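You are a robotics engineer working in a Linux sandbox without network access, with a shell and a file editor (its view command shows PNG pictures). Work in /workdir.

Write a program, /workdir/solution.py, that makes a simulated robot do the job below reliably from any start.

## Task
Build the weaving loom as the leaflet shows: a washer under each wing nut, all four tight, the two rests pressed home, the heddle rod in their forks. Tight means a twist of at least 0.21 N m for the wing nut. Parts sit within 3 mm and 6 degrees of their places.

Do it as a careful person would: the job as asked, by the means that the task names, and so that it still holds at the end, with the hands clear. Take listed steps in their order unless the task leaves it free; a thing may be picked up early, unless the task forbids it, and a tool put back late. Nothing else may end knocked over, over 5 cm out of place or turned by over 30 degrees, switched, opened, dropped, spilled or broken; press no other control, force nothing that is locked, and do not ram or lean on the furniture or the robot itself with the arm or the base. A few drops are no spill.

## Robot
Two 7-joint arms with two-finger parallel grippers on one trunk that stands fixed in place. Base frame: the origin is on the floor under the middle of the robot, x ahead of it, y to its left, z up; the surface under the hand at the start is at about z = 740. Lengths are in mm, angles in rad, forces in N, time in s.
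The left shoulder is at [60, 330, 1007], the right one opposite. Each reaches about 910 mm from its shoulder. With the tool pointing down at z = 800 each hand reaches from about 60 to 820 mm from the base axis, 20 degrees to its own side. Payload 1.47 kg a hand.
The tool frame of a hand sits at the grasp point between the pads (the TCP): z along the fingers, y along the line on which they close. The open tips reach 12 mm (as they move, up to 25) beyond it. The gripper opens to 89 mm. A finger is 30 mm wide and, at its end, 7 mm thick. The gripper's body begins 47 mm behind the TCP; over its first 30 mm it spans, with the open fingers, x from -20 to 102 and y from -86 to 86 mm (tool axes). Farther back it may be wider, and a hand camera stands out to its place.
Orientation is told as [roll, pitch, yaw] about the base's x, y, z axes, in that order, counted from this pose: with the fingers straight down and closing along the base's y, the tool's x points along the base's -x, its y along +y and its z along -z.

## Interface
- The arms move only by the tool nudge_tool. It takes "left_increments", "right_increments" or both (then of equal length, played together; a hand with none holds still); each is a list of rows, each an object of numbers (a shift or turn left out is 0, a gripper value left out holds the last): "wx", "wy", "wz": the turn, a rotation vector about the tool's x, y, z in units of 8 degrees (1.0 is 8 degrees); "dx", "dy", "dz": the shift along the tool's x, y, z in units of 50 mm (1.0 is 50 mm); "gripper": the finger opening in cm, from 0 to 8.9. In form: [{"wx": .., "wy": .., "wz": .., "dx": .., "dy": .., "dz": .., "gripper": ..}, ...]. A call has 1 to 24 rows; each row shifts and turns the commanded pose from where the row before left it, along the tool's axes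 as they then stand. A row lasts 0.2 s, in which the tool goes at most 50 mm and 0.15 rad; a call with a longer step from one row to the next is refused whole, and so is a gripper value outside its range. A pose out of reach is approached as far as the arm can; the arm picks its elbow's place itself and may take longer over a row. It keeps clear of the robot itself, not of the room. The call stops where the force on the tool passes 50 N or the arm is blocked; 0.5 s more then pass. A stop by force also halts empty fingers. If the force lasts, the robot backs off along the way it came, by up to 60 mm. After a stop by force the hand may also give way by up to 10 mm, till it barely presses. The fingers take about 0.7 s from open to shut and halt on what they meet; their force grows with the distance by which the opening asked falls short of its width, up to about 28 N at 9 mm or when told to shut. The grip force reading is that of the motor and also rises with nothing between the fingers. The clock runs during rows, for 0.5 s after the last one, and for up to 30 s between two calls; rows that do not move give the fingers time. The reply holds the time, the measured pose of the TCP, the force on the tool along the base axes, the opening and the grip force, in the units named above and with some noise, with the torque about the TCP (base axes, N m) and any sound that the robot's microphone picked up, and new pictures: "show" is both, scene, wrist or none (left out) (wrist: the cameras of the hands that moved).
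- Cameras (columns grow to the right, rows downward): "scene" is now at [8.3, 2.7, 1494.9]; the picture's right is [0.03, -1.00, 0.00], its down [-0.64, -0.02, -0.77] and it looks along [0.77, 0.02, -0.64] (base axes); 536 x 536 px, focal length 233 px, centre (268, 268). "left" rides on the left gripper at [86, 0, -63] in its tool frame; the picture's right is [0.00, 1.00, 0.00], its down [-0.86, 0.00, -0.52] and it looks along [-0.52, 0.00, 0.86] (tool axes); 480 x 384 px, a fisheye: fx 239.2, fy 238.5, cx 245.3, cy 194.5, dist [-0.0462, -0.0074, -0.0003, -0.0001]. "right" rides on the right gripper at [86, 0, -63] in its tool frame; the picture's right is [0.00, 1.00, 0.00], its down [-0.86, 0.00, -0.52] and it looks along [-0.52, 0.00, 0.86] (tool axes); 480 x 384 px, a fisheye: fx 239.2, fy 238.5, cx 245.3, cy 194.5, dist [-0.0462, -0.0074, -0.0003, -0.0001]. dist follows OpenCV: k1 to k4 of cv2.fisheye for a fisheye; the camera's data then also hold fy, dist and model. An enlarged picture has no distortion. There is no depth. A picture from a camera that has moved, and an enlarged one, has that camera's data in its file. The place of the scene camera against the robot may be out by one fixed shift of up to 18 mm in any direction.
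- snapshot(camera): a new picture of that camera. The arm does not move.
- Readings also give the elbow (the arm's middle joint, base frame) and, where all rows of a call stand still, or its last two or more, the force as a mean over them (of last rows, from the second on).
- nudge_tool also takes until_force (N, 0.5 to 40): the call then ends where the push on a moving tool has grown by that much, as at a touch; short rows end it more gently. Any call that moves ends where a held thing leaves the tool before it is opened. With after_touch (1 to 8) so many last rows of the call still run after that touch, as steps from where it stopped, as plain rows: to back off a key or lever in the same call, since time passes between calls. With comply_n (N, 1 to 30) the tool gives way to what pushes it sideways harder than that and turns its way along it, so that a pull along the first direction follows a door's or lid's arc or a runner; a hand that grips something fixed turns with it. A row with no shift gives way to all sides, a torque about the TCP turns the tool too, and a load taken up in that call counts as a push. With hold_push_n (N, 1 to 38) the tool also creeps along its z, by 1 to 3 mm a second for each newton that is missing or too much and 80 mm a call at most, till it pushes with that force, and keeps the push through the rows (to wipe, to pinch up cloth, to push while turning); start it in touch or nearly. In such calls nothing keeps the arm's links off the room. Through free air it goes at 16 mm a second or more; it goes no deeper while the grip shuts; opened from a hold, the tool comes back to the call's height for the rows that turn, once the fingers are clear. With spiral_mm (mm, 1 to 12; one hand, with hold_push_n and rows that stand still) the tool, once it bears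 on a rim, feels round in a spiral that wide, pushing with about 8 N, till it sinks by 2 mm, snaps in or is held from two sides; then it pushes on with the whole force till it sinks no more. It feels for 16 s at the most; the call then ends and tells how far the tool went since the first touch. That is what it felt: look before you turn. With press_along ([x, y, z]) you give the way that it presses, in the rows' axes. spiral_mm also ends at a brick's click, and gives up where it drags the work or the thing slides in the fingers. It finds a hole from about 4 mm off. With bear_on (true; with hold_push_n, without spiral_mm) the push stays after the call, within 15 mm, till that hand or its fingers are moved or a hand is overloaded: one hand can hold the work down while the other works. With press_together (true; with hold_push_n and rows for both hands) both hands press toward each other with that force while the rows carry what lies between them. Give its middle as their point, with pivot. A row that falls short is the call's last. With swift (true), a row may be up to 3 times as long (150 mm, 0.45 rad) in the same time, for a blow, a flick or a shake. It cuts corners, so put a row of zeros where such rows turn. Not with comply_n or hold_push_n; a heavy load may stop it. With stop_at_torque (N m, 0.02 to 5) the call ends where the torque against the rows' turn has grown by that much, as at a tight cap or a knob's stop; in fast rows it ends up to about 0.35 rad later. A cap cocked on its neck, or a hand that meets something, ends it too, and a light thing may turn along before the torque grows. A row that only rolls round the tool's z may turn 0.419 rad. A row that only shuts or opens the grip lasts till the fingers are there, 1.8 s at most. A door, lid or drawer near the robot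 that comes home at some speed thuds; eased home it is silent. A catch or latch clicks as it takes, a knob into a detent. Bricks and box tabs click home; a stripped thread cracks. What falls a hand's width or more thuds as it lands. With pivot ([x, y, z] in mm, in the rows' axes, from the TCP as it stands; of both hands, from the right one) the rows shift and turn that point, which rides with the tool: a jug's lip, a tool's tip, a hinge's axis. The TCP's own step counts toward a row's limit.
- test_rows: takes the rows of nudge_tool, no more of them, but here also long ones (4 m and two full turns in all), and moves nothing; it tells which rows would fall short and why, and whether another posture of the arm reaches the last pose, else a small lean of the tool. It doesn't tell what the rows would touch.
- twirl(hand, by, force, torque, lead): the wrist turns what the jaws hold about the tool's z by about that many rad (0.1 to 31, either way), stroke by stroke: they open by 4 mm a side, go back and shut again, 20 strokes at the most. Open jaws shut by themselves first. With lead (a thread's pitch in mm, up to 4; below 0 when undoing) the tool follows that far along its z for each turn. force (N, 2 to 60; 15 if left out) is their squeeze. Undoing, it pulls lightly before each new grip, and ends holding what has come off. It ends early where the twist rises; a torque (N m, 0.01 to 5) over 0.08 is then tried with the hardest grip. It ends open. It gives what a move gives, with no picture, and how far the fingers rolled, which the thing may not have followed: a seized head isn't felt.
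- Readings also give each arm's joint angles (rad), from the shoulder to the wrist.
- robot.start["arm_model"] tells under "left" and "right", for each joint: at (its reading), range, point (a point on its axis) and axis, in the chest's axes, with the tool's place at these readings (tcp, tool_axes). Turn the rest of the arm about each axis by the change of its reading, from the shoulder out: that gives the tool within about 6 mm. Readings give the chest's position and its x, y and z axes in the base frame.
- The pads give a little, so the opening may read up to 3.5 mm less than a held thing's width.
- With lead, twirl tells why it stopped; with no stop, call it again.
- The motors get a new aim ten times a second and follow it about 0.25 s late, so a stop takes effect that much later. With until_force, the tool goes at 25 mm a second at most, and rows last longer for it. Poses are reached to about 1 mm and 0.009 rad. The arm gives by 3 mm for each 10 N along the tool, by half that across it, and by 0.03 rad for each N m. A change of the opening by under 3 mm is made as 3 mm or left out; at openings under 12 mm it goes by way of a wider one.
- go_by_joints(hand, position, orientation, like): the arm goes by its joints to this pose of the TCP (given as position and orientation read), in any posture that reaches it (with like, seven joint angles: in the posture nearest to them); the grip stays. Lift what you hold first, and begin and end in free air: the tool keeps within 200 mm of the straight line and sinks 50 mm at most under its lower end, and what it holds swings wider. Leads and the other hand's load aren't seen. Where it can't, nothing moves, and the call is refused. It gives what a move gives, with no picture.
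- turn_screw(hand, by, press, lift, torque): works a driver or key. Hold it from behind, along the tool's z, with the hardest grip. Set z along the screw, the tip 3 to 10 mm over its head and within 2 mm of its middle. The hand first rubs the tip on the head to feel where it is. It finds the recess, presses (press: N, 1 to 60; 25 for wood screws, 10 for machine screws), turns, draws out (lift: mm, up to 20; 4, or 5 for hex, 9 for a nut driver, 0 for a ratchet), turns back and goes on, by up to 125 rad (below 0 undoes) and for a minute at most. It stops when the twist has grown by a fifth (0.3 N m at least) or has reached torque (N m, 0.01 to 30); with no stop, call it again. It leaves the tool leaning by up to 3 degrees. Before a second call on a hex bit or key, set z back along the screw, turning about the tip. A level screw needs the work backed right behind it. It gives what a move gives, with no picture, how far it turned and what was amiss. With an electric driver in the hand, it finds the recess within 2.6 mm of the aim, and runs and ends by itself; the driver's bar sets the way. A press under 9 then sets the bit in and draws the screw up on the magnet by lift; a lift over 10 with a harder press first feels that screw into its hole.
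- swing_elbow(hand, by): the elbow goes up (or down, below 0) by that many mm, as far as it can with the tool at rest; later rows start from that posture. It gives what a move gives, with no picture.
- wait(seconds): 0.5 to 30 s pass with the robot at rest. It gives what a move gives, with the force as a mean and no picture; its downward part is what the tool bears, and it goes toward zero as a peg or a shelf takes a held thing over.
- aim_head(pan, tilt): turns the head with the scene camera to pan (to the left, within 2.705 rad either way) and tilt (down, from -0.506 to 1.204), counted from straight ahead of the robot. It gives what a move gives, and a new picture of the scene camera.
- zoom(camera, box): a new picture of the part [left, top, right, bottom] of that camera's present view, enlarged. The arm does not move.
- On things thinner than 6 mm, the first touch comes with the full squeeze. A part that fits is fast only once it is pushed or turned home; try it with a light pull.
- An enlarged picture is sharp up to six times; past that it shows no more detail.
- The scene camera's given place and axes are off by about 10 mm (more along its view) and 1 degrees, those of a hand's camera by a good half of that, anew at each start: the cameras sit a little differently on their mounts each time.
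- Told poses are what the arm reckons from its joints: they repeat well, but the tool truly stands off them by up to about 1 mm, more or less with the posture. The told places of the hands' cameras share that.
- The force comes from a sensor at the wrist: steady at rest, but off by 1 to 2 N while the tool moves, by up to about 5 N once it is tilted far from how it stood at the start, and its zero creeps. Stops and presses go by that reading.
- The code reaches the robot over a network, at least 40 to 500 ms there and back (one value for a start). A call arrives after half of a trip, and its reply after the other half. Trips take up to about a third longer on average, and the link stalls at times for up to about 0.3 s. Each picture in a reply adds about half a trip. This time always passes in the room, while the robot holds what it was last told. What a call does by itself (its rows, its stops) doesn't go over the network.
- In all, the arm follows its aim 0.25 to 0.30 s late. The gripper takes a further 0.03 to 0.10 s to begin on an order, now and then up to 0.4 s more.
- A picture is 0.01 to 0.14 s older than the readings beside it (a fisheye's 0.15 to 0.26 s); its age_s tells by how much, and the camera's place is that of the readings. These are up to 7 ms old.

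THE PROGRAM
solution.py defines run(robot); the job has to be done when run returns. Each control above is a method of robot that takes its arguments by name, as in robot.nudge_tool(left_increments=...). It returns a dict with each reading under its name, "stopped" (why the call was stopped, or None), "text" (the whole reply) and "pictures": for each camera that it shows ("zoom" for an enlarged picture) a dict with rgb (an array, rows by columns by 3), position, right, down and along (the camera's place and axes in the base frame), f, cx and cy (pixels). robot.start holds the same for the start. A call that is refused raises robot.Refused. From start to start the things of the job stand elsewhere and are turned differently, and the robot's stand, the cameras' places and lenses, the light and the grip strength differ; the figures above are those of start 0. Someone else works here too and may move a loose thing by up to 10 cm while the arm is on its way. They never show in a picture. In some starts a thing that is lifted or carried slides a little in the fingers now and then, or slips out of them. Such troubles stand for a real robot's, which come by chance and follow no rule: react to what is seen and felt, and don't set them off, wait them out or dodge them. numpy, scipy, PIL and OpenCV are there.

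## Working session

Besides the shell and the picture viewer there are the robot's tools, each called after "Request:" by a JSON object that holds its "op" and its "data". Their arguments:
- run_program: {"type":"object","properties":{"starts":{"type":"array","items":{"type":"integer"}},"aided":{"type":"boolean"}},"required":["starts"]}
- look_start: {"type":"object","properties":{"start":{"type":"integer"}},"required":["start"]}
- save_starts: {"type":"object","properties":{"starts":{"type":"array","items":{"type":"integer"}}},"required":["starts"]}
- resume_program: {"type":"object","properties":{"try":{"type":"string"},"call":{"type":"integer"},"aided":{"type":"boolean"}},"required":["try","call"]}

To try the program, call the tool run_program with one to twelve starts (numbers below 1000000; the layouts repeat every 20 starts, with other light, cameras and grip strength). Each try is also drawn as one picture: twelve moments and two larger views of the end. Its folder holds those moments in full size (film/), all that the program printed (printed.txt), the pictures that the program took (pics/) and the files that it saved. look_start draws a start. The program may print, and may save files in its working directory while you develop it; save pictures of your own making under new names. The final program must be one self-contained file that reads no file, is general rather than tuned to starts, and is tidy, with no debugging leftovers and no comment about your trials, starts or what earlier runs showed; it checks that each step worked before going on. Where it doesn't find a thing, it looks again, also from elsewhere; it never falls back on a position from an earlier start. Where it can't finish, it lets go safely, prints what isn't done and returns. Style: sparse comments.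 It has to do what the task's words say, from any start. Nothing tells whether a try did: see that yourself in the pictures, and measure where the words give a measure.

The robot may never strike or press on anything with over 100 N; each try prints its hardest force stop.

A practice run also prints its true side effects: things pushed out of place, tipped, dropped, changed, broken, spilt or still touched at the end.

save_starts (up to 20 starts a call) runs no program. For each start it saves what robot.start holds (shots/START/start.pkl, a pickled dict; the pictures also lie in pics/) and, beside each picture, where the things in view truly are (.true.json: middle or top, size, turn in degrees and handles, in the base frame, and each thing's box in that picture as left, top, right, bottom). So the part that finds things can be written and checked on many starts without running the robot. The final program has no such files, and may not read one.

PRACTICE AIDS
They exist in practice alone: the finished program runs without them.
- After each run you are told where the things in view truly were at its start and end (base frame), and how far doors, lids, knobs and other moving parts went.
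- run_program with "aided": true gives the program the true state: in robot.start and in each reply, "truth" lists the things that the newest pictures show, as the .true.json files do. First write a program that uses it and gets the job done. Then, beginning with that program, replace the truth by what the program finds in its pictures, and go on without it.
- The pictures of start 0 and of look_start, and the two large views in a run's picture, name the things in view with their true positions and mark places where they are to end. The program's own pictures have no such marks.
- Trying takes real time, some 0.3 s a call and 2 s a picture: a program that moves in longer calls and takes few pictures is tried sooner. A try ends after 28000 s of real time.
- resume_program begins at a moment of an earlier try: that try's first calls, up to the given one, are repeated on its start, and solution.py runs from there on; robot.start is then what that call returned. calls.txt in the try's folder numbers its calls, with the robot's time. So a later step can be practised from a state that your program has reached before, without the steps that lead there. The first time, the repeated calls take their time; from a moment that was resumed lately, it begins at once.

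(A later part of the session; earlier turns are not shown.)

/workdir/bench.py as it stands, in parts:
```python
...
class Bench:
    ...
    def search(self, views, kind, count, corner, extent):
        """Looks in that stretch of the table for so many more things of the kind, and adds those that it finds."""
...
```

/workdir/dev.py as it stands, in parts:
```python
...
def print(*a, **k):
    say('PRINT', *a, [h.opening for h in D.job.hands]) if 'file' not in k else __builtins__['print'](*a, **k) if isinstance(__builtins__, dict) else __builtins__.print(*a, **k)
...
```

```bash
cd /workdir; sed -n 291,550p job.py; cat dry.py
```

```text
        def tool():
            return nearer_way(self.place(beam, end), carry.goal) @ inv(hand.grasp)

        for _ in range(3):
            self.go(hand, hand.above(shifted(tool(), (-90, 90)[end] * self.site[:3, 1]), entry + 60))
            self.regard(hand)
            tops = self.stud_tops()[[end, end + 2]]
            self.refit([hand.look(top - 10 * UP, 30) for top in tops], tops.mean(0), 3, HOLE_X)
            hand.insist(hand.move(lifted(tool(), entry + 22)))
            self.line_up(hand, tool(), entry + 3, 0.3)
            if self.ease_in(hand, lifted(tool(), entry - 7), 2, 4) and self.lower(hand, tool(), 1.0, force=7) < 6:
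                self.let_go(hand, carry.release, 70)
                return self.set_in(carry.thing, end)
            self.rise(hand, entry + 20)
        raise Trouble('a beam does not go onto its studs')

    def put_washer(self, corner):
        carry = self.fetch(washer, any_way(self.stud_tops()[corner] - 6 * UP))
        hand, thing = carry.hand, carry.thing
        for _ in range(3):
            self.go(hand, hand.above(carry.goal @ inv(hand.grasp), 35))
            self.sight_stud(hand, corner, hand.winding)
            tool = frame(rz(yaw_of(thing.T)), self.stud_tops()[corner]) @ inv(hand.grasp)
            self.line_up(hand, tool, 3, 0.3)
            if self.ease_in(hand, lifted(tool, -7), 3, 4.5):
                self.let_go(hand, carry.release, 30)
                return self.set_in(thing, corner)
            self.rise(hand, 25)
        raise Trouble('a washer does not go onto its stud')

    def start_nut(self, corner):
        """Sets a wing nut on the stud and screws it on, or first stands one on its foot."""
        goals = any_way(self.stud_tops()[corner])
        if not self.planner.cheapest(self.loose(nut, upright), lambda thing: goals, [NUT_WINGS]):
            return self.put(self.fetch(nut, self.planner.upright_goals()))
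        carry = self.fetch(nut, goals, [NUT_WINGS], upright)
        hand, thing = carry.hand, carry.thing
        for _ in range(3):
            self.go(hand, hand.above(carry.goal @ inv(carry.grasp), 30))
            if self.gauge(self.sight_stud(hand, corner, 1.8)[1:], washer, corner) is None:
                raise Lost('a washer is not in its place')
            if np.linalg.norm(hand.grasp[:2, 3]) > 2 or not upright(thing):
                raise Trouble('a wing nut has slid in the fingers')
            tool = shifted(hand.aim, self.stud_tops()[corner] - apply(hand.aim, hand.grasp[:3, 3]))
            self.line_up(hand, tool, 2.5, 0.3)
            if self.ease_in(hand, lifted(tool, -5), 3, 3) or self.caught(hand):
                hand.load = None
                self.mount(thing, corner)
                return self.screw_on(corner, hand)
            self.rise(hand, 25)
        raise Trouble('a wing nut does not go onto its stud')

    def pinch_nut(self, corner, winding=1.8):
        """Takes a nut on its stud by the wings, with the wrist wound to about that angle."""
        thing = self.mounted(nut, corner)
        tool = frame(pointing(0), self.place(nut, corner)[:3, 3] + PINCH_Z * UP)
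        hand = max(self.hands, key=lambda h: min(h.arm.slack(tool), 40) + 20 * (h in self.busy))
        self.go(hand, hand.above(tool, 35), opening=AROUND_NUT)
        views = []
        for angle in (winding - 1.5, winding):
            hand.insist(hand.follow(hand.wound(angle), pause=2))
            views.append(hand.look(thing.middle, 26))
        self.refit(views, thing.middle, 3)
        T = self.gauge(views, nut, corner)
        if T is None:
            raise Lost('a wing nut is not to be seen on its stud')
        thing.T = frame(rz(yaw_of(T)), np.r_[self.stud_tops()[corner][:2], T[2, 3]])
        hand.insist(hand.follow(hand.rolled(-wrap(yaw_of(T) - yaw_of(hand.aim) + 0.6, np.pi) + 0.6), pause=1))
        tool = frame(hand.aim[:3, :3], thing.T[:3, 3] + PINCH_Z * UP)
        self.line_up(hand, tool, 20)
        if self.lower(hand, tool) > 2:
            raise Trouble('the hand does not get around a wing nut')
        hand.grip(0)
        return hand

    def grip_anew(self, hand, axis, height):
        """Lets go of the wings, goes back by half a turn if the wrist has room for that, and pinches them again."""
        hand.aim = hand.pose
        back = frame(rz(yaw_of(hand.pose)) @ np.diag([1, -1, -1]), np.r_[axis, height])
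        count = 8 * (hand.winding < -0.3)
        poses = [hand.aim] + [back @ frame(rz(-np.pi * k / 8)) for k in range(count + 1)]
        hand.insist(hand.follow(poses, pause=2, openings={0: AROUND_NUT, len(poses) + 1: 0}))
        if hand.opening > 4:
            hand.grip(0)
        if not 1.5 < hand.opening < 4:
            raise Lost('the wings of a nut are not between the fingers')

    def screw_on(self, corner, hand=None):
        """Runs a nut down by half turns until it bears on the washer, and then tightens it."""
        hand = hand or self.pinch_nut(corner)
        thing, axis, seat = self.mounted(nut, corner), self.stud_tops()[corner][:2], self.place(nut, corner)[2, 3]
        gap = min(thing.T[2, 3] - seat, 5.5)
        for _ in range(24):
            start = hand.winding
            stopped = hand.follow(hand.rolled(min(start + 2.8, np.pi), 0.41 if gap > 1.8 else 0.14), hold_push_n=4, stop_at_torque=SEATED)
            gap = max(gap - (start - hand.winding) / 6, 0)
            thing.T = frame(rz(yaw_of(hand.pose)), np.r_[axis, seat + gap])
            self.mount(thing, corner)
            self.grip_anew(hand, axis, seat + gap + PINCH_Z)
            if stopped and self.tighten(hand):
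                thing.T, thing.fast = frame(rz(yaw_of(hand.pose)), np.r_[axis, seat]), True
                self.mount(thing, corner)
                return self.let_go(hand, AROUND_NUT, 30)
        raise Trouble('a wing nut does not get tight')

    def tighten(self, hand):
        """Turns the pinched nut on in short steps while pressing the frame to the board; tells whether it got tight."""
        start, twist, push, step = hand.winding, 0.0, 10, 0.13
        while twist < TIGHT and hand.winding - step > -2.8 and start - hand.winding < (0.8 if twist < 0.1 else 1.6):
            hand.insist(hand.follow(hand.rolled(step, 0.07), pause=3, hold_push_n=push))
            before, twist = twist, (hand.felt - hand.in_air)[1]
            if before > 0.15 and twist - before < 0.4 * TWIST_PER_RAD * step:
                push = 25
            step = np.clip((TIGHT + 0.04 - twist) / TWIST_PER_RAD, 0.1, 0.35)
        hand.aim = hand.pose
        return twist >= TIGHT

    def loosen_nuts(self):
        self.checked = None
        for thing in self.tight_nuts():
            hand = self.pinch_nut(thing.slot, 0.3)
            thing.fast = False
            hand.follow(hand.rolled(-1.5, 0.14), hold_push_n=10)
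            hand.aim = hand.pose
            self.let_go(hand, AROUND_NUT, 30)

    def put_rest(self, side):
        carry = self.fetch(rest, either_way(lifted(self.place(rest, side), 3)))
        hand, thing, snaps = carry.hand, carry.thing, carry.hand.snaps

        def tool():
            return nearer_way(self.place(rest, side), carry.goal) @ inv(hand.grasp)

        for _ in range(3):
            self.go(hand, hand.above(tool(), 55))
            middle = self.place(rest, side)[:3, 3]
            self.refit([hand.look(middle, 35)], middle, 3)
            self.regard(hand)
            self.line_up(hand, tool(), 14.5)
            if hand.snaps > snaps or self.ease_in(hand, lifted(tool(), 8), 1.5, 6) or hand.snaps > snaps or self.caught(hand):
                if hand.snaps == snaps:
                    self.lower(hand, tool(), force=15)
                thing.T, thing.fast = tool() @ hand.grasp, hand.snaps > snaps
                self.mount(thing, side)
                return self.let_go(hand, carry.release)
            self.rise(hand, 25)
        raise Trouble('a rest does not go into its holes')

    def press_rest(self, side):
        """Presses on the fork, harder and harder, until the rest snaps home."""
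        thing = self.mounted(rest, side)

        def tool():
            return frame(pointing(yaw_of(self.site)), self.place(rest, side)[:3, 3] + (REST_H + tip_depth(24)) * UP)

        hand = max(self.hands, key=lambda h: min(h.arm.slack(tool()), 40) + 20 * (h in self.busy))
        self.go(hand, hand.above(tool(), 45), opening=24)
        self.find_rest(hand, side)
        self.line_up(hand, tool(), 20)
        snaps = hand.snaps
        self.lower(hand, tool(), 2)
        for force in (12, 20, 28, 38):
            if hand.snaps == snaps:
                hand.follow([hand.aim] * 8, hold_push_n=force)
                hand.aim = hand.pose
        if hand.snaps == snaps:
            hand.shift(-16 * UP, step=0.7, until_force=40)
        self.rise(hand, 45)
        if hand.snaps > snaps or self.find_rest(hand, side) < 2:
            thing.T, thing.fast = nearer_way(self.place(rest, side), thing.T), True
            self.mount(thing, side)

    def find_rest(self, hand, side):
        """Measures a rest on its rail; tells how high it stands over its place."""
        middle = self.mounted(rest, side).middle
        views = [hand.look(middle, 40)]
        self.refit(views, middle, 3)
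        T = self.gauge(views, rest, side)
        if T is None:
            raise Lost('a rest is not in its place')
        return (T - self.place(rest, side))[2, 3]

    def put_rod(self):
        carry = self.fetch(rod, either_way(self.place(rod, 0)))
        hand = carry.hand

        def tool():
            return nearer_way(self.place(rod, 0), carry.goal) @ inv(hand.grasp)

        self.go(hand, hand.above(shifted(tool(), -70 * self.site[:3, 1]), 60))
        self.regard(hand)
        middles = np.array([self.mounted(rest, side).middle for side in (0, 1)])
        self.refit([hand.look(middle, 36) for middle in middles], middles.mean(0), 3, HOLE_X)
        hand.insist(hand.move(lifted(tool(), 40)))
        self.line_up(hand, tool(), 18, 0.4)
        if not self.ease_in(hand, tool(), 2.5, 5):
            raise Trouble('the rod does not go into the forks')
        self.let_go(hand, carry.release, 70)
        self.set_in(carry.thing, 0)

    def undone(self):
        """What is still to do, in order: words, step and its arguments."""
        if self.site is None:
            yield 'find the parts', self.begin
            return
        for side in range(2):
            if not self.mounted(rail, side):
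                yield f'lay rail {side + 1}', self.lay_rail
        count, tight = self.stage
        if len(self.bench.all(rail, built=True)) == 2:
            if self.checked is None or (self.checked != self.stage and (count in (2, 8, 12, len(PLACES)) and tight in (0, 4) or tight == 1)):
                yield 'check the frame', self.check
            elif self.checked == self.stage and (self.askew() or self.out_of_reach()):
                yield 'square the frame', self.square
        for end in range(2):
            if not self.mounted(beam, end):
                yield f'lay beam {end + 1}', self.lay_beam, end
        for corner in (0, 2, 1, 3):
            if not self.mounted(washer, corner):
                yield f'put on washer {corner + 1}', self.put_washer, corner
        for corner in range(4):
            if not self.mounted(nut, corner):
                yield f'screw on wing nut {corner + 1}', self.start_nut, corner
            elif not self.mounted(nut, corner).fast:
                yield f'tighten wing nut {corner + 1}', self.screw_on, corner
        for side in range(2):
            if not self.mounted(rest, side):
                yield f'set in rest {side + 1}', self.put_rest, side
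            elif not self.mounted(rest, side).fast:
                yield f'press home rest {side + 1}', self.press_rest, side
        if not self.mounted(rod, 0):
            yield 'lay the heddle rod in the forks', self.put_rod

    def free_hands(self):
        for hand in self.hands:
            if hand.load and not hand.load.built:
                self.put_back(hand)
            elif hand.pose[2, 3] < SWING_Z:
                self.let_go(hand, max(hand.opening + 5, AROUND_NUT * (hand.opening < 12)))

    def build(self):
        """Does step after step; after a mishap it puts down what it holds and looks at everything anew."""
        tries, upset = Counter(), False
        while True:
            words, step, *arguments = next(self.undone(), (None, None))
            stage = words, self.site is not None and len(self.built())
            tries[stage] += 1
            if step is None or tries[stage] > 14:
                return
            try:
                if upset:
                    self.free_hands()
                    if self.site is not None:
                        self.survey()
                else:
                    step(*arguments)
                upset = False
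            except Trouble as trouble:
                print(trouble)
                upset = True
import os,sys,pickle,json,time
os.makedirs('tmp/dry',exist_ok=True); src=open('solution.py').read(); root=os.getcwd(); os.chdir('tmp/dry'); exec(compile(src,root+'/solution.py','exec')); os.chdir(root)
def truths(n):
    out=[]
    for m in [n%20]+[k for k in (20,21,40,1007) if k%20==n%20]:
      for cam in ('scene','right','left'):
        for a in json.load(open(f'shots/{m}/pics/000_{cam}.true.json'))['things']:
            if not any(b['name']==a['name'] and np.linalg.norm(np.subtract(a['centre'],b['centre']))<6 for b in out): out.append(a)
    return out
def true_world(n):
    tr=truths(n); r=[a for a in tr if a['name']=='heddle rod'][0]
    b=Bench.__new__(Bench); b.holders=Thing(holders,frame(p=[r['centre'][0]+10,r['centre'][1]+187,749.]),True); b.things=[b.holders]
    for a in tr:
        k={'loom rail':rail,'warp beam':beam,'heddle rod':rod,'wing nut':nut,'heddle rest':rest}.get(a['name'])
        if k:
            R=rz(np.radians(a['yaw']+180))@turn([-np.radians(a['tilt']),0,0]); R=np.eye(3) if k is rod else R; t=Thing(k,frame(R,a['centre']-R@k.middle))
            h=b.height_over_support(t,())
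            if abs(h)<1.5: t.T=lifted(t.T,-h)
            b.things.append(t)
    b.things+=[Thing(washer,b.board@frame(p=[x,STRIP_Y,8])) for x in (-120,-60,0,60)]
    if n<10 and os.path.exists(f'runs/016_start12{n}/state_studied.pkl'):
        b.things=[t for t in b.things if t.kind is not nut]+[Thing(nut,T) for k,T,*_ in pickle.load(open(f'runs/016_start12{n}/state_studied.pkl','rb'))['things'] if k=='wing nut']
    for x in (-150,105,50):
        if len(b.all(nut))<4: b.things.append(Thing(nut,Planner(b,[]).laid(nut,LYING[nut],apply(b.board,[x,-300,0]))))
    return b
class Fake:
    class Refused(Exception): pass
    def __init__(s,n):
        s.start=pickle.load(open(f'shots/{n}/start.pkl','rb')); s.st=dict(s.start); s.t=0; s.strokes=0; s.twist=0; s.worst=99
        s.arm={h:Arm(s.start['arm_model'][h],s.start['chest position']) for h in ('left','right')}
        s.q={h:np.array(s.st[h+'_joint angles']) for h in s.arm}; s.aim={h:s.arm[h].forward(s.q[h])[0] for h in s.arm}
        for h in s.arm: s.tell(h)
        s.start=dict(s.st)
    def tell(s,h,stopped=None,text=''):
        T=s.arm[h].forward(s.q[h])[0]
        s.st.update({h+'_position':T[:3,3],h+'_orientation':Rot.from_matrix(T[:3,:3]@DOWN).as_euler('xyz'),h+'_joint angles':s.q[h],h+'_ft_torque':[0,0,s.twist],'time_s':s.t,'stopped':stopped,'text':text})
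        return dict(s.st)
    def check(s,h):
        if D.job and D.job.bench:
            c,r=s.arm[h].balls(s.q[h]); low=c[:,2]-r<SWING_Z
            if low.any():
                g=min([(t.gap(c[low])-r[low]).min() for t in D.job.bench.things if t is not D.job.hands[h=='right'].load]+[(c[:,2]-r-D.job.bench.ground(c)).min()])
                if g<3: say('ARM NEAR',round(g))
    def nudge_tool(s,**k):
        h='left' if 'left_increments' in k else 'right'; rows=k[h+'_increments']; text=''; stopped=None; s.t+=0.8
        assert 1<=len(rows)<=24
        for r in rows:
            d=np.array([r.get(a,0) for a in ('dx','dy','dz')])*50; w=np.array([r.get(a,0) for a in ('wx','wy','wz')])*np.radians(8); s.t+=0.2
            if np.linalg.norm(d)>50 or np.linalg.norm(w)>(0.419 if not d.any() and not w[:2].any() else 0.15): raise s.Refused(f'long row {r}')
            s.aim[h]=s.aim[h]@frame(turn(w),d); q=s.arm[h].solve(s.aim[h],s.q[h])
            if q is None: text='out of reach '+str(s.q[h].round(1)); s.aim[h]=s.arm[h].forward(s.q[h])[0]; break
            s.q[h]=q
            if 0<w[2]<0.071 and not d.any() and k.get('hold_push_n',0)>5: s.twist+=0.5*w[2]
            if 'gripper' in r:
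                o=r['gripper']*10; s.twist=0; s.t+=0.6
                if getattr(D,'width',0) and o<D.width: o=D.width
                s.st[h+'_gripper_width']=o
        s.check(h)
        if k.get('hold_push_n')==20: text='heard: snap'
        if 'stop_at_torque' in k and abs(w[2])<0.15: stopped='torque'
        return s.tell(h,stopped,text)
    def go_by_joints(s,hand,position,orientation,like):
        a,b=s.q[hand],np.array(like); p=np.array([s.arm[hand].forward(q)[0][:3,3] for q in np.linspace(a,b,30)])
        t=np.clip((p-p[0])@(p[-1]-p[0])/max((p[-1]-p[0])@(p[-1]-p[0]),1e-6),0,1); dev=np.linalg.norm(p-p[0]-t[:,None]*(p[-1]-p[0]),axis=1).max()
        if dev>190 or min(p[0,2],p[-1,2])-p[:,2].min()>45: say('REFUSED',dev); raise s.Refused('far')
        for q in np.linspace(a,b,8): s.q[hand]=q; s.check(hand)
        s.aim[hand]=s.arm[hand].forward(b)[0]; s.t+=1.5+np.abs(a-b).max()*1.2; D.jumps=getattr(D,'jumps',0)+1; return s.tell(hand)
def blank(h,*a):
    v=copy(h.lens); v.tool=h.pose; v.T=h.pose@h.mount; return v
Hand.zoom=blank
Bench.fit=lambda s,views,thing,*a,**k:(thing.T,1.0)
def bp(s,views,kind,middle,skip=(),guesses=(),held=False,**k):
    guess=guesses[0]
    t=Thing(kind,guess)
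    if kind is nut and not held and guess[2,2]>0.68: t.T=D.job.planner.laid(nut,rz(yaw_of(guess)),t.middle)
    return t,1.0
Bench.best_pose=bp
Bench.search=lambda s,views,kind,n,*a:(s.things.extend(D.group),D.group)[1]
_st=Loom.study
def study(s,thing):
    D.group=[t for t in s.bench.all(thing.kind,built=False) if not t.studied and np.linalg.norm(t.middle-thing.middle)<2*thing.kind.radius]; _st(s,thing)
Loom.study=study
def fit(place,spread,*a,**k): place(np.zeros(len(spread))); return np.zeros(len(spread))+1e-9,1.0
def agreement(*a): return 1.0
Bench.held_pose=lambda s,views,thing,p:(thing.T,1.0)
def gauge(s,views,kind,slot):
    t=s.mounted(kind,slot); return t and t.T
Loom.gauge=gauge
_ga=Loom.grip_anew
def grip_anew(s,*a):
    D.width=2.5
    try: return _ga(s,*a)
    finally: D.width=0
Loom.grip_anew=grip_anew
_cl=Loom.clasp
def clasp(s,c):
    D.width=c.grip.width
    try: return _cl(s,c)
    finally: D.width=0
Loom.clasp=clasp
Loom.survey=lambda s:None
_pf=Loom.push
def push(s,t,*a):
    T=t.T; _pf(s,t,*a); say('pushed',brief(t),(t.T-T)[:2,3].round())
    if t.kind in LYING: t.T=s.planner.laid(t.kind,rz(yaw_of(t.T))@LYING[t.kind],t.middle)
Loom.push=push
_sv=save
def save(k):
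    os.chdir('tmp/dry'); _sv(0); os.chdir(root)
def prepare(s): s.bench=true_world(D.n); s.planner=Planner(s.bench,s.hands); s.busy=list(s.hands); [setattr(h,'aim',h.pose) for h in s.hands]
Loom.prepare=prepare
if __name__=='__main__':
  for n in eval(sys.argv[1]):
    D.n=n; D.jumps=0; _LOG=open(f'tmp/dry/{n}.log','w'); t=time.process_time(); f=Fake(n)
    try: main(f)
    except Exception: sys.stdout.write(traceback.format_exc()[-900:])
    L=open(f'tmp/dry/{n}.log').read()
    sys.stdout.write(f"\n{n}: t {f.t:.0f} cpu {time.process_time()-t:.0f} jumps {D.jumps} "+' '.join(f'{w}:{L.count(w)}' for w in ('clasp','pushed','put_aside','PRINT','REFUSED','ARM NEAR','out of reach') if L.count(w)))
```

```bash
cd /workdir; cat lg lf; ls runs | tail -14; sed -n 308,324p hand.py; grep -n "STEP start_nut" runs/026_start222/dev.log | head; cat ed.py
```

```text
#!/bin/bash
# lg RUN t0 t1 width
awk -v a=${2:-0} -v b=${3:-99999} '$1+0>=a && $1+0<=b' runs/$1*/dev.log | grep -v 'the force on the tool changed\|SAVED\|^ *[0-9.]* #[0-9]* *<' | sed -E 's/ +/ /g; s/\[ /[/g; s/ \]/]/g; s/\.\. //g' | cut -c1-${4:-170}
#!/bin/bash
./lg $1 $2 $3 400 | grep -v 'hand=\|TRUTH\|stock board' | sed -E 's/! nudge_tool//; s/hold_push_n/P/; s/stop_at_torque/T/; s/ aim \[[^]]*\]//; s/the commanded pose.*//; s/^ ?([0-9]+)\.[0-9] #[0-9]+/\1/; s/first_carry -> //' | cut -c1-${4:-120}; echo
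025_start210
025_start211
026_start220
026_start222
026_start223
026_start224
026_start226
026_start227
026_start228
026_start231
026_start232
026_start235
026_start237
026_start238
            if tries[-1][-1] > 0.9:
                break
        self.fix = self.fit_mount(max(tries, key=lambda found: found[-1])[0], 1)[0]

    def fit_mount(self, fix, reach, stands=(), board=np.eye(4)):
        """The camera's mount and the board's pose that best suit the fingers and these sets of views."""
        def place(x):
            to_told = inv(nudged(fix, x))
            items = [(v, shape, v.T @ to_told @ inv(self.mount)) for v, shape in self.fingers]
            for k, views in enumerate(stands):
                error = nudged(views[0].tool, x[9 + 6 * k:]) @ inv(views[0].tool)
                seen = to_told @ inv(views[0].told) @ error @ nudged(board, np.r_[x[6:8], 0, 0, 0, x[8]])
                items += [(v, shape, v.T @ seen) for v in views for shape in (BOARD, FIXTURES)]
            return items

        x, met = fit(place, [8, 8, 8, 1, 1, 1, 8, 8, 2] + [0.5, 0.5, 0.7, 0.12, 0.12, 0.12] * len(stands), reach, rounds=7)
        return nudged(fix, x), nudged(board, np.r_[x[6:8], 0, 0, 0, x[8]]), met
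122: 378.3 #312 STEP start_nut 0
141: 450.0 #356 STEP start_nut 0
178: 539.0 #426 STEP start_nut 0
204: 601.8 #476 STEP start_nut 0
230: 660.8 #526 STEP start_nut 0
274: 793.0 #616 STEP start_nut 0
298: 828.8 #657 STEP start_nut 0
326: 895.6 #712 STEP start_nut 0
def sub(f,a,b):
    s=open(f).read(); assert s.count(a)==1,(f,a,s.count(a)); open(f,'w').write(s.replace(a,b))
def between(f,a,b,new):
    s=open(f).read(); i=s.index(a); j=s.index(b,i) if b else len(s); open(f,'w').write(s[:i]+new+s[j:])
```

```bash
cd /workdir; ./lg 026_start222 660 830 170 | cut -c1-170 | head -70; grep -c . runs/026_start*/dev.log; for r in runs/026*; do echo $r $(grep END $r/dev.log) $(grep -c PRINT $r/dev.log); done
```

```text
 660.8 #526 refit v183 [-0.1 0.4 0.] -0.0 met 0.78
 660.8 #526 gauge v183 washer 3 met 1.00 [0.2 0.3 0.2]
 660.8 #526 gauge v183 washer 1 met 1.00 [-0.1 -0.2 0.3]
 660.8 #526 gauge v183 washer 2 met 1.00 [0.3 -0.2 0.2]
 660.8 #526 gauge v183 washer 0 met 0.90 [-0.6 -0. 0.1]
 660.8 #526 gauge v183 wing nut 0 met 0.52 None
 660.8 #526 audit [] built 8 [[0.6, -1.1], [0.0, -1.1]]
 660.8 #526 stock board [640.43 169.74 749. -0. 0. -0.04] [-2.81 -0.77 -2.52 -0.63 -0.57 0.13] [-2.2 1.38 -12.21 -0.24 -0.46 0.64]
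 660.8 #526 STEP start_nut 0
 660.8 #526 study <wing nut [641.6 -243.1 757.9] yaw -108.8 tilt 115.4>
 680.6 #533 v187 met 0.68 <wing nut [641.8 -243.8 758.] yaw -108.6 tilt 116.2>
 680.6 #533 study <wing nut [730.9 -150.5 758.3] yaw -29.4 tilt 115.1>
 690.1 #538 v189 met 0.51 <wing nut [731.4 -150.8 758.6] yaw -28.1 tilt 115.9>
 690.1 #538 study <wing nut [508.5 -229.7 756.1] yaw 164.2 tilt 97.8>
 698.1 #543 v191 met 0.66 <wing nut [508.2 -230.9 756.2] yaw 163.9 tilt 98.5>
 698.1 #543 study <wing nut [679.8 316.3 779.2] yaw -107.9 tilt 107.8>
 708.8 #550 PRINT a wing nut is not where it was [88.8, 88.3]
 708.8 #550 survey
 724.8 #574 refit v195 [-0.5 -0.3 0.] 0.0 met 0.93
 744.9 #586 refit v213 [0.2 1.2 0.] -0.1 met 0.73
 744.9 #586 gauge v213 washer 3 met 1.00 [0.1 0.5 0.3]
 744.9 #586 gauge v213 washer 1 met 1.00 [-0.1 0. 0.3]
 744.9 #586 gauge v213 washer 2 met 1.00 [0.3 -0.1 0.3]
 744.9 #586 gauge v213 washer 0 met 0.91 [-0.6 -0.3 0.3]
 744.9 #586 gauge v213 wing nut 0 met 0.54 None
 744.9 #586 audit [] built 8 [[0.4, -2.4], [0.7, -2.4]]
 744.9 #586 stock board [640.43 169.74 749. -0. 0. -0.04] [-2.81 -0.77 -2.52 -0.63 -0.57 0.13] [-2.2 1.38 -12.21 -0.24 -0.46 0.64]
 744.9 #586 STEP square
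 744.9 #586 slide_rail 0.00
 762.0 #593 inspect v217 r <rail [494.2 197.6 747.7] yaw 90.0 tilt 0.0> d [-0.6 -0. -1.7 0. -0. -0.3] met 0.91
 762.0 #593 clasp <[494. 198. 772.] right c0.2 w32+14 p0/r-0->p-0 [494. 198. 749.]>
 767.4 #596 lower 0.05 miss [0.15 0.03] F [0.2 0.1 0.1] w 46.0
 768.6 #597 grip 23 32.0
 768.6 #599 regard v219 r w 32.0 [-0.8 0.1 28.6] yaw 0.1 tilt 179.9 d [-0.6 -0.1 -0.4 0.2 -0.2 -0.1] met 0.87
 773.4 #602 STEP check
 793.0 #616 refit v221 [0. -0.1 0.] 0.1 met 0.76
 793.0 #616 gauge v221 washer 3 met 1.00 [0.1 0.4 0.2]
 793.0 #616 gauge v221 washer 1 met 1.00 [-0.3 -0. 0.3]
 793.0 #616 gauge v221 washer 2 met 1.00 [0. 0. 0.3]
 793.0 #616 gauge v221 washer 0 met 0.93 [-0.7 -0.4 0.3]
 793.0 #616 gauge v221 wing nut 0 met 0.53 None
 793.0 #616 audit [] built 8 [[0.8, 0.8], [0.2, 0.8]]
 793.0 #616 STEP start_nut 0
 793.0 #616 study <wing nut [689.4 312.9 767.3] yaw -77.7 tilt 6.4>
 798.9 #621 PRINT a wing nut is not where it was [88.8, 45.5]
 798.9 #621 survey
 812.3 #645 refit v227 [0.1 -0.6 0.] -0.0 met 0.83
 828.8 #657 refit v245 [-0.1 0.4 0.] -0.0 met 0.77
 828.8 #657 gauge v245 washer 3 met 1.00 [0.2 0.5 0.3]
 828.8 #657 gauge v245 washer 1 met 1.00 [-0.2 -0. 0.2]
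 828.8 #657 gauge v245 washer 2 met 1.00 [0. -0.1 0.2]
 828.8 #657 gauge v245 washer 0 met 0.92 [-0.7 -0.4 0.3]
 828.8 #657 gauge v245 wing nut 0 met 0.52 None
 828.8 #657 audit [] built 8 [[0.9, 0.3], [0.6, 0.3]]
 828.8 #657 stock board [640.43 169.74 749. -0. 0. -0.04] [-2.81 -0.77 -2.52 -0.63 -0.57 0.13] [-2.2 1.38 -12.21 -0.24 -0.46 0.64]
 828.8 #657 STEP start_nut 0
 828.8 #657 study <wing nut [641.2 -242.8 757.8] yaw -108.4 tilt 114.5>
runs/026_start220/dev.log:488
runs/026_start222/dev.log:355
runs/026_start223/dev.log:493
runs/026_start224/dev.log:26
runs/026_start226/dev.log:452
runs/026_start227/dev.log:399
runs/026_start228/dev.log:599
runs/026_start231/dev.log:462
runs/026_start232/dev.log:408
runs/026_start235/dev.log:790
runs/026_start237/dev.log:597
runs/026_start238/dev.log:522
runs/026_start220 1996.9 #1065 END real 6965 cpu 1082 9
runs/026_start222 983.1 #774 END real 3242 cpu 187 7
runs/026_start223 1685.6 #1242 END real 7272 cpu 289 18
runs/026_start224 29.2 #30 END real 75 cpu 2 7
runs/026_start226 1634.5 #959 END real 6795 cpu 202 8
runs/026_start227 1173.1 #863 END real 4461 cpu 216 8
runs/026_start228 2203.5 #1320 END real 11593 cpu 248 5
runs/026_start231 1544.8 #967 END real 6162 cpu 635 8
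runs/026_start232 1715.3 #1075 END real 7276 cpu 271 17
runs/026_start235 2502.8 #1587 END real 13177 cpu 312 8
runs/026_start237 2200.6 #1458 END real 12526 cpu 556 26
runs/026_start238 2292.4 #1143 END real 11720 cpu 211 4
```

```bash
cd /workdir; grep -n "STEP" runs/026_start228/dev.log | awk '{print $2,$3,$5,$6}' | tr '\n' ';'; echo; t=$(grep "tighten" runs/026_start228/dev.log | head -1 | awk '{print int($1)}'); ./lg 026_start228 $((t-110)) $((t+25)) 175 | grep -v "stop\|^.*lower" | sed 's/hold_push_n/P/' | head -50
```

```text
0.0 #0 begin ;53.6 #48 lay_rail ;106.6 #79 lay_rail ;143.9 #109 check ;158.0 #120 lay_beam 0;203.6 #155 lay_beam 1;240.1 #185 put_washer 0;294.6 #218 put_washer 2;336.6 #247 put_washer 1;377.6 #277 put_washer 3;419.7 #307 check ;436.2 #320 square ;464.0 #340 check ;477.6 #351 start_nut 0;554.1 #396 start_nut 0;704.0 #451 check ;717.1 #462 square ;796.9 #526 square ;827.4 #546 check ;841.5 #557 screw_on 0;878.7 #578 check ;891.5 #589 start_nut 1;961.9 #645 start_nut 1;#687 STEP 1 ;#743 STEP 2 ;#763 STEP 2 ;#832 STEP 2 ;#905 STEP 3 ;#946 STEP 3 ;#1008 STEP 3 ;#1067 STEP  ;#1082 STEP 0 ;#1112 STEP 0 ;#1159 STEP 0 ;#1200 STEP 0 ;#1217 STEP 1 ;#1264 STEP 1 ;#1273 STEP  ;#1301 STEP  ;
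 696.2 #447 P=10 [681.7 169.7 821.] aim [-1.6 -0.1 0.] w 2.8 F [-4.7 0.8 10.2] M 0.15 J7 1.862
 698.7 #448 P=10 [682.6 169.9 821.] aim [-2.5 -0.3 0.] w 3.2 F [-2.8 0.8 10.5] M 0.36 J7 1.541
 700.4 #449 P=10 [683.3 169.6 820.7] aim [-3.2 0. 0.3] w 3.2 F [-1.7 0.1 10.1] M 0.42 J7 1.45
 700.4 #449 tighten True [10.1 0.42] [-0.1 0.02]
 704.0 #451 STEP check
 717.1 #462 refit v121 [-2.7 6.3 0.] -3.4 met 0.86
 717.1 #462 gauge v121 washer 2 met 1.00 [0.2 0.5 0.2]
 717.1 #462 gauge v121 washer 1 met 1.00 [0.3 0.2 0.2]
 717.1 #462 gauge v121 washer 3 met 1.00 [0.5 0.1 0.3]
 717.1 #462 audit [] built 9 [[-1.1, -5.7], [1.8, -5.6]]
 717.1 #462 STEP square
 717.1 #462 loosen_nuts
```

```bash
cd /workdir; t=$(grep "tighten" runs/026_start228/dev.log | head -1 | awk '{print int($1)}'); ./lg 026_start228 $((t-95)) $((t-5)) 175 | grep "stop_at" | sed 's/hold_push_n/P/; s/stop_at_torque/T/' | head -14; cat prog_w.py | head -40
```

```text
 610.8 #427 P=4 T=0.12 [680. 168.8 824.8] aim [0.1 0.8 0.8] w 2.8 F [-0.2 -1.7 3.2] M 0.03 J7 -1.166
 619.0 #429 P=4 T=0.12 [680.2 170.2 823.9] aim [-0.1 -0.6 1.2] w 2.8 F [-0.6 -1.3 2.8] M 0.04 J7 -1.168
 626.1 #431 P=4 T=0.12 [681. 172.2 823.8] aim [-0.9 -2.6 0.8] w 2.8 F [1.5 0.7 3.4] M 0.03 J7 -1.173
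 632.9 #433 P=4 T=0.12 [680.3 169. 823.4] aim [-0.2 0.6 0.7] w 2.8 F [1.9 0.7 3.6] M 0.04 J7 -1.161
 640.5 #435 P=4 T=0.12 [677.5 166.5 822.6] aim [2.6 3.1 1.1] w 2.8 F [-2.3 -1.3 4.8] M 0.05 J7 -1.159
 647.6 #437 P=4 T=0.12 [680.3 169.9 822.3] aim [-0.2 -0.3 0.9] w 2.8 F [-2.3 -0.9 5.] M 0.04 J7 -1.164
 657.2 #439 P=4 T=0.12 [681.9 172.8 821.6] aim [-1.8 -3.2 1.1] w 2.8 F [0.7 2. 4.3] M 0.04 J7 -1.162
 667.1 #441 P=4 T=0.12 [680.7 169.4 821.3] aim [-0.6 0.2 0.9] w 2.8 F [2.1 0.7 3.3] M 0.04 J7 -1.155
 679.0 #443 P=4 T=0.12 [678.6 168.1 820.7] aim [1.5 1.5 1.] w 2.8 F [-0.8 -1.2 4.5] M 0.05 J7 -1.159
 690.5 #445 P=4 T=0.12 [680.8 170.5 820.8] aim [0. 0. 0.] w 2.8 F [-0.3 -0.2 1.2] M -0.08 J7 -0.909

def main(robot):
    j = D.job = Loom(robot)
    k = max(START, 0) % 12 if START >= 0 else D.n
    j.begin()
    p = j.planner.free_places(1)[0]
    if k % 2:
        spots = [apply(j.bench.board, [x, y, 0]) for x in (-130, -100) for y in (-100, -50, 0, 50, 100, 150)]
        p = max(spots, key=lambda p: min(t.gap(p)[0] for t in j.bench.things))
    carry = j.fetch(washer, any_way(p + 5.6 * UP)); hand, thing = carry.hand, carry.thing
    tool = carry.goal @ inv(hand.grasp)
    j.go(hand, hand.above(tool, 35)); j.lower(hand, tool, 1.0); j.let_go(hand, 32, 42)
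    thing.T = frame(p=p)
    variants = list(product((2, 8, 20, 35), (17.4, 14, 9), (0, 0.6)))
    out = []
    def find():
        for attempt in range(3):
            try: return j.inspect(hand, thing)
            except Lost:
                v = hand.look(thing.middle, 60); j.bench.things.remove(thing)
                f = j.bench.search([v], washer, 1, thing.middle[:2] - 50, (100, 100)); j.bench.things = [t for t in j.bench.things if t not in f] + [thing]
                if f: thing.T = f[0].T
        raise Lost('gone')
    def low(pitch, w):
        R = pointing(0, pitch); V = finger_parts(w)[0] @ R.T; c = V[V[:, 2] < V[:, 2].min() + 0.3].mean(0)
        return frame(R, thing.T[:3, 3] * [1, 1, 0] + p[2] * UP - [c[0], 0, V[:, 2].min()])
    for n in range(6):
        P, target, pitch = variants[(k * 6 + n * 1 + (k // 4) * 7) % 24]
        j.go(hand, hand.above(low(pitch, 24), 42), opening=30); find(); tool = low(pitch, 24)
        j.line_up(hand, tool, 10, openings={0: 24}); h = j.lower(hand, tool, 2.5, 2)
        hand.follow([hand.aim] * 5, hold_push_n=P)
        hand.follow([hand.aim] * 5, openings={0: target}, hold_push_n=P); hand.aim = hand.pose
        w0, z, g = hand.opening, hand.pose[2, 3] - tool[2, 3], hand.reading('grip_force')
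        j.rise(hand, 30); hand.look(apply(hand.pose, [0, 0, 22]), 30)
        thing2 = Thing(washer, thing.T + (hand.pose - tool) * np.array([0, 0, 0, 1]))
        met = j.bench.fit([hand.look(thing2.points, 9)], thing2, [2, 2, 1, 5, 5, 5], 2, [thing])[1]
        still = j.bench.fit([hand.look(thing.points, 9)], thing, [2, 2, 0.3, 0, 0, 0], 2)[1]
        out.append(f'P{P} t{target} p{pitch}: w {w0}->{hand.opening} g{g} z{z:.1f} held {met:.1f} still {still:.1f}'); say('RESULT', out[-1], f'v{D.views-3}')
        j.lower(hand, tool, -1.0); j.let_go(hand, 30, 42)
    j.go(hand, hand.above(low(0, 8), 42), opening=30); find(); tool = lifted(low(0, 8), 1.6); a = thing.T[:3, 3].copy()
```

```bash
cd /workdir; for r in 226 235 237; do grep -n -B4 -A2 "50 N\|passed" runs/026_start$r/dev.log | grep -v TRUTH | sed -E 's/ +/ /g; s/\[ /[/g; s/^[0-9]+[-:] ?//' | cut -c1-190 | head -24; echo ======; done
```

```text
973.3 #560 first_carry .. .. .. -> (<[715. -266. 754.] right c3.6 w32+9 p0/r-0->p75 [404. 26. 745.]> True) 1.9s
983.1 #563 inspect v165 r <wing nut [713.4 -274. 757.9] yaw -10.0 tilt 116.0> d [-0.8 0.1 -0.3 -0.1 1.8 0.9] met 0.76
983.1 #563 clasp <[715. -266. 754.] right c2.1 w32+9 p0/r-0->p75 [404. 26. 745.]>
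994.0 #569 lower -0.26 miss [1.27 -0.01] F [-0.2 -0.2 2.6] w 40.7
995.8 #570 ! nudge_tool stopped in row 1 (right hand): the force on the tool passed its limit at 50 N (the readings are from after the stop); the commanded pose is now the measured one | q 
995.8 #570 grip 22.8 31.9
1000.1 #572 study <wing nut [713.4 -274. 757.9] yaw -10.0 tilt 116.0>
======
464.8 #354 first_carry .. .. .. -> (<[683. -177. 754.] right c3.7 w32+9 p-0/r-0->p75 [402. 24. 745.]> True) 4.8s
477.1 #357 inspect v112 r <wing nut [684.4 -169.7 757.9] yaw 159.9 tilt 115.4> d [0.9 0.1 -0. 1.2 0.3 0.2] met 0.66
477.1 #357 clasp <[682. -177. 754.] right c2.2 w32+9 p0/r-0->p74 [402. 24. 745.]>
486.2 #363 lower -0.32 miss [0.98 -0.77] F [0. -0.7 2.1] w 40.9
487.3 #364 ! nudge_tool stopped in row 1 (right hand): the force on the tool passed its limit at 50 N (the readings are from after the stop); the commanded pose is now the measured one | q 
487.3 #364 grip 22.8 31.9
488.1 #365 ! nudge_tool stopped in row 1 (right hand): the force on the tool passed its limit at 50 N (the readings are from after the stop); the commanded pose is now the measured one | q 
490.1 #366 study <wing nut [684.4 -169.7 757.9] yaw 159.9 tilt 115.4>
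496.9 #372 PRINT a wing nut is not where it was [88.3, 88.7]
--
895.8 #606 first_carry .. .. .. -> (<[508. -156. 754.] right c3.8 w32+9 p-0/r-0->p75 [402. 24. 745.]> True) 0.5s
906.5 #611 inspect v178 r <wing nut [514.5 -158.8 758. ] yaw 62.6 tilt 116.1> d [0.9 -0.3 0.6 -0.1 -1.7 -0.8] met 0.66
906.5 #611 clasp <[508. -155. 754.] right c2.2 w32+9 p0/r0->p75 [402. 24. 745.]>
914.5 #616 lower -0.44 miss [0.3 -0.66] F [0.2 0.2 2.2] w 40.9
915.6 #617 ! nudge_tool stopped in row 1 (right hand): the force on the tool passed its limit at 50 N (the readings are from after the stop); the commanded pose is now the measured one | q 
915.6 #617 grip 22.8 31.9
919.1 #619 study <wing nut [514.5 -158.8 758. ] yaw 62.6 tilt 116.1>
--
955.2 #640 regard v182 l w 31.9 [-17.5 -0.1 16.6] yaw 91.1 tilt 64.5 d [-0.1 0.6 0.1 -0.4 0.7 3.7] met 0.83
955.2 #640 put <[506. -156. 796.] left c2.3 w32+9 p-0/r-0->p74 [322. -86. 745.]>
966.7 #648 PRINT it found no way there; nothing moved [31.9, 88.7]
966.7 #648 put_back left
975.7 #652 ! nudge_tool stopped in row 9 (left hand): the force on the tool passed its limit at 50 N (the readings are from after the stop); the commanded pose is now the measured one | q 
975.7 #652 lower -0.63 miss [-0.3 -0.5] F [-1.1 -0.4 -0.2] w 31.9
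======
592.2 #407 clasp <[552. -248. 754.] right c2.8 w32+9 p-0/r-0->p77 [402. 26. 745.]>
599.3 #410 ! nudge_tool stopped in row 10 (right hand): the force on the tool changed by as much as was asked; the commanded pose now lies on the row's line, as far along as the tool got | q
599.3 #410 lower -1.32 miss [0.38 0.07] F [0.6 0. 0.9] w 40.3
600.7 #411 grip 22.8 31.8
601.7 #412 ! nudge_tool stopped in row 2 (right hand): the force on the tool passed its limit at 50 N (the readings are from after the stop); the commanded pose is now the measured one | q 
602.5 #413 ! nudge_tool stopped in row 1 (right hand): the force on the tool passed its limit at 50 N (the readings are from after the stop); the commanded pose is now the measured one | q 
602.5 #413 PRINT the right hand was stopped: stopped in row 1 (right hand): the force on the tool passed its limit at 50 N (the readings are from after the stop); the commanded pose is now t
602.5 #413 put_back right
604.3 #414 lower -0.03 miss [0.2 0.3] F [-1. -0.7 7.8] w 31.8
======
```

```bash
cd /workdir; ls runs/026_start235; grep -il "hardest" runs/026_start235/* 2>/dev/null; sed -n '364,365p' runs/026_start235/calls.txt | cut -c1-400; grep -h -o "hardest[^|]*" runs/02[56]*/*.txt | sort | uniq -c | sort -rn | head; python3 - <<'E'
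import re,glob
for f in sorted(glob.glob('runs/02[456]_*/dev.log')):
    L=open(f).read().split('\n'); out=[]
    for i,l in enumerate(L):
        m=re.search(r'clasp <.*w32\+(\d+) p(-?\d+)/r(-?\d+)',l)
        if m and '75' in l[l.index('<['):l.index(']')].split()[-1][:2]+'' and 'w32+9' in l:
            seg=' '.join(L[i+1:i+6]); lo=re.search(r'lower (-?[\d.]+) .*?F \[([^\]]*)\]',seg)
            g=re.search(r'grip 22.8 ([\d.]+)',seg)
            out.append(f"p{m[2]}:{lo[1] if lo else ''}/{lo[2].split()[-1] if lo else ''}{'!' if '50 N' in seg else ''}{'' if g else 'X'}")
    if out: print(f[5:17],*out)
E
```

```text
calls.txt
dev.log
film
film.png
log.pkl
pics
printed.txt
solution.py
state_106.pkl
state_1092.pkl
state_1146.pkl
state_117.pkl
state_1187.pkl
state_1275.pkl
state_1336.pkl
state_1372.pkl
state_1430.pkl
state_1448.pkl
state_148.pkl
state_1533.pkl
state_1544.pkl
state_179.pkl
state_203.pkl
state_230.pkl
state_260.pkl
state_289.pkl
state_302.pkl
state_318.pkl
state_332.pkl
state_449.pkl
state_48.pkl
state_505.pkl
state_516.pkl
state_562.pkl
state_576.pkl
state_595.pkl
state_606.pkl
state_773.pkl
state_784.pkl
state_79.pkl
state_831.pkl
state_845.pkl
state_866.pkl
state_877.pkl
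runs/026_start235/solution.py
runs/026_start235/state_1092.pkl
runs/026_start235/state_1146.pkl
runs/026_start235/state_1187.pkl
runs/026_start235/state_1275.pkl
runs/026_start235/state_1336.pkl
runs/026_start235/state_1372.pkl
runs/026_start235/state_1430.pkl
runs/026_start235/state_1448.pkl
runs/026_start235/state_1533.pkl
runs/026_start235/state_1544.pkl
runs/026_start235/state_449.pkl
runs/026_start235/state_505.pkl
runs/026_start235/state_516.pkl
runs/026_start235/state_562.pkl
runs/026_start235/state_576.pkl
runs/026_start235/state_595.pkl
runs/026_start235/state_606.pkl
runs/026_start235/state_773.pkl
runs/026_start235/state_784.pkl
runs/026_start235/state_831.pkl
runs/026_start235/state_845.pkl
runs/026_start235/state_866.pkl
runs/026_start235/state_877.pkl
364 487.3 s nudge_tool
365 488.1 s nudge_tool
024_start151 p-0:-0.64/2.1
024_start153 p0:-1.26/2.
024_start154 p-0:-0.67/1.
024_start157 p0:-0.60/3.
024_start158 p-17:4.69/0.3X p25:4.16/0.4X p-34:4.81/0.2X p42:5.08/0.X p0:2.00/0.6
024_start160 p0:-0.24/2.6
024_start161 p0:-0.84/2.9 p0:-0.47/-0.3
024_start167 p0:-1.18/2.3! p0:-1.42/-0.2
024_start168 p-0:-1.22/2.
024_start186 p-8:-0.07/0.4
025_start205 p0:-1.49/0.6
026_start222 p0:-1.32/0.5
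026_start223 p52:-0.10/1.4
026_start226 p-8:-0.32/-0.3 p0:-0.26/2.6! p-0:-0.57/0.
026_start227 p-0:-0.99/1.6 p0:-0.94/2.3
026_start228 p0:-1.01/2.6 p0:-0.88/2.2 p0:-0.59/1.4
026_start231 p0:-0.19/0.1
026_start232 p0:0.06/1.2 p-0:-0.33/1.1
026_start235 p0:-0.32/2.1! p-0:-0.24/1.1 p0:-0.44/2.2! p-0:-1.22/1.2 p0:-0.74/2.3 p0:-0.84/2.2 p-8:-0.47/0.4
026_start237 p-0:-1.32/0.9! p-0:-0.74/1.
026_start238 p-17:2.97/0.2X p-34:3.02/0.X p25:3.38/0.1X p42:2.31/0.1 p-0:-0.29/0.4 p0:0.07/0.4
```

```bash
cd /workdir; ./lf 026_start235 930 1130 150 | head -40; grep -h "no way there" runs/02*/dev.log | wc -l; grep -l "no way there" runs/02*/dev.log
```

```text
942 inspect v181 l <wing nut [513.3 -159.3 757.9] yaw 63.5 tilt 115.4> d [0.9 -0.8 1.7 2.3 0.4 0.2] met 0.69
942 clasp <[506. -156. 754.] left c2.3 w32+9 p-0/r-0->p74 [322. -86. 745.]>
951 lower -1.22 miss [0.74 -0.24] F [-1. -0.5 1.2] w 41.2
953 grip 22.8 31.9
955 regard v182 l w 31.9 [-17.5 -0.1 16.6] yaw 91.1 tilt 64.5 d [-0.1 0.6 0.1 -0.4 0.7 3.7] met 0.83
955 put <[506. -156. 796.] left c2.3 w32+9 p-0/r-0->p74 [322. -86. 745.]>
966 PRINT it found no way there; nothing moved [31.9, 88.7]
966 put_back left
975  stopped in row 9 (left hand): the force on the tool passed its limit at 50 N (the readings are from after the stop); 
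975 lower -0.63 miss [-0.3 -0.5] F [-1.1 -0.4 -0.2] w 31.9
978 survey
993 refit v183 [2. 0.1 0.] -0.1 met 0.93
1014 refit v201 [-2.4 0.5 0.] 0.0 met 0.88
1014 gauge v201 washer 3 met 1.00 [-0.3 0.1 0.3]
1014 gauge v201 washer 2 met 1.00 [-0. 0.1 0.3]
1014 gauge v201 washer 1 met 1.00 [0.4 -0. 0.3]
1014 audit [] built 9 [[-1.0, -2.9], [1.1, -2.9]]
1014 STEP square
1014 loosen_nuts
1028 refit v205 [0.2 -0.5 -0.] -0.1 met 0.82
1028 gauge v205 wing nut 0 met 0.56 [-0.3 -0.3 0.8]
1038 lower -0.65 miss [-0.42 0.48] F [-0.9 -0.2 0.1] w 42.0
1039 grip 0 2.9
1042 P=10 [690.7 312.6 821.1] w 2.9 F [0.4 -1.4 8.9] M -0.04 J7 1.932
1059 refit v207 [0. 0. 0.] -0.0 met 0.08
1059 PRINT the frame is not where it was [88.7, 88.7]
1059 survey
1075 refit v211 [0. 0. 0.] -0.0 met 0.20
1075 find_frame ..
1075 refit v211 [1.8 2.6 0.] -0.0 met 0.79
1102 refit v229 [-0.3 0.3 0.] -0.0 met 0.71
1102 gauge v229 washer 3 met 1.00 [-0.4 0.5 0.4]
1102 gauge v229 washer 2 met 1.00 [0.1 -0.9 0.2]
1102 gauge v229 washer 1 met 1.00 [-0.6 0.1 0.3]
1102 gauge v229 wing nut 0 met 0.83 [-0.1 -0. -0.3]
1102 audit [] built 9 [[-1.3, -1.1], [-1.6, -1.1]]
1102 STEP screw_on 0
1117 refit v233 [0.7 0.5 0.] -0.1 met 0.82
1117 gauge v233 wing nut 0 met 0.52 [0.1 -0.3 0.9]
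1123 lower -0.11 miss [-0.45 0.39] F [-0.2 -0.8 0.] w 42.0
3
runs/024_start161/dev.log
runs/026_start235/dev.log
```

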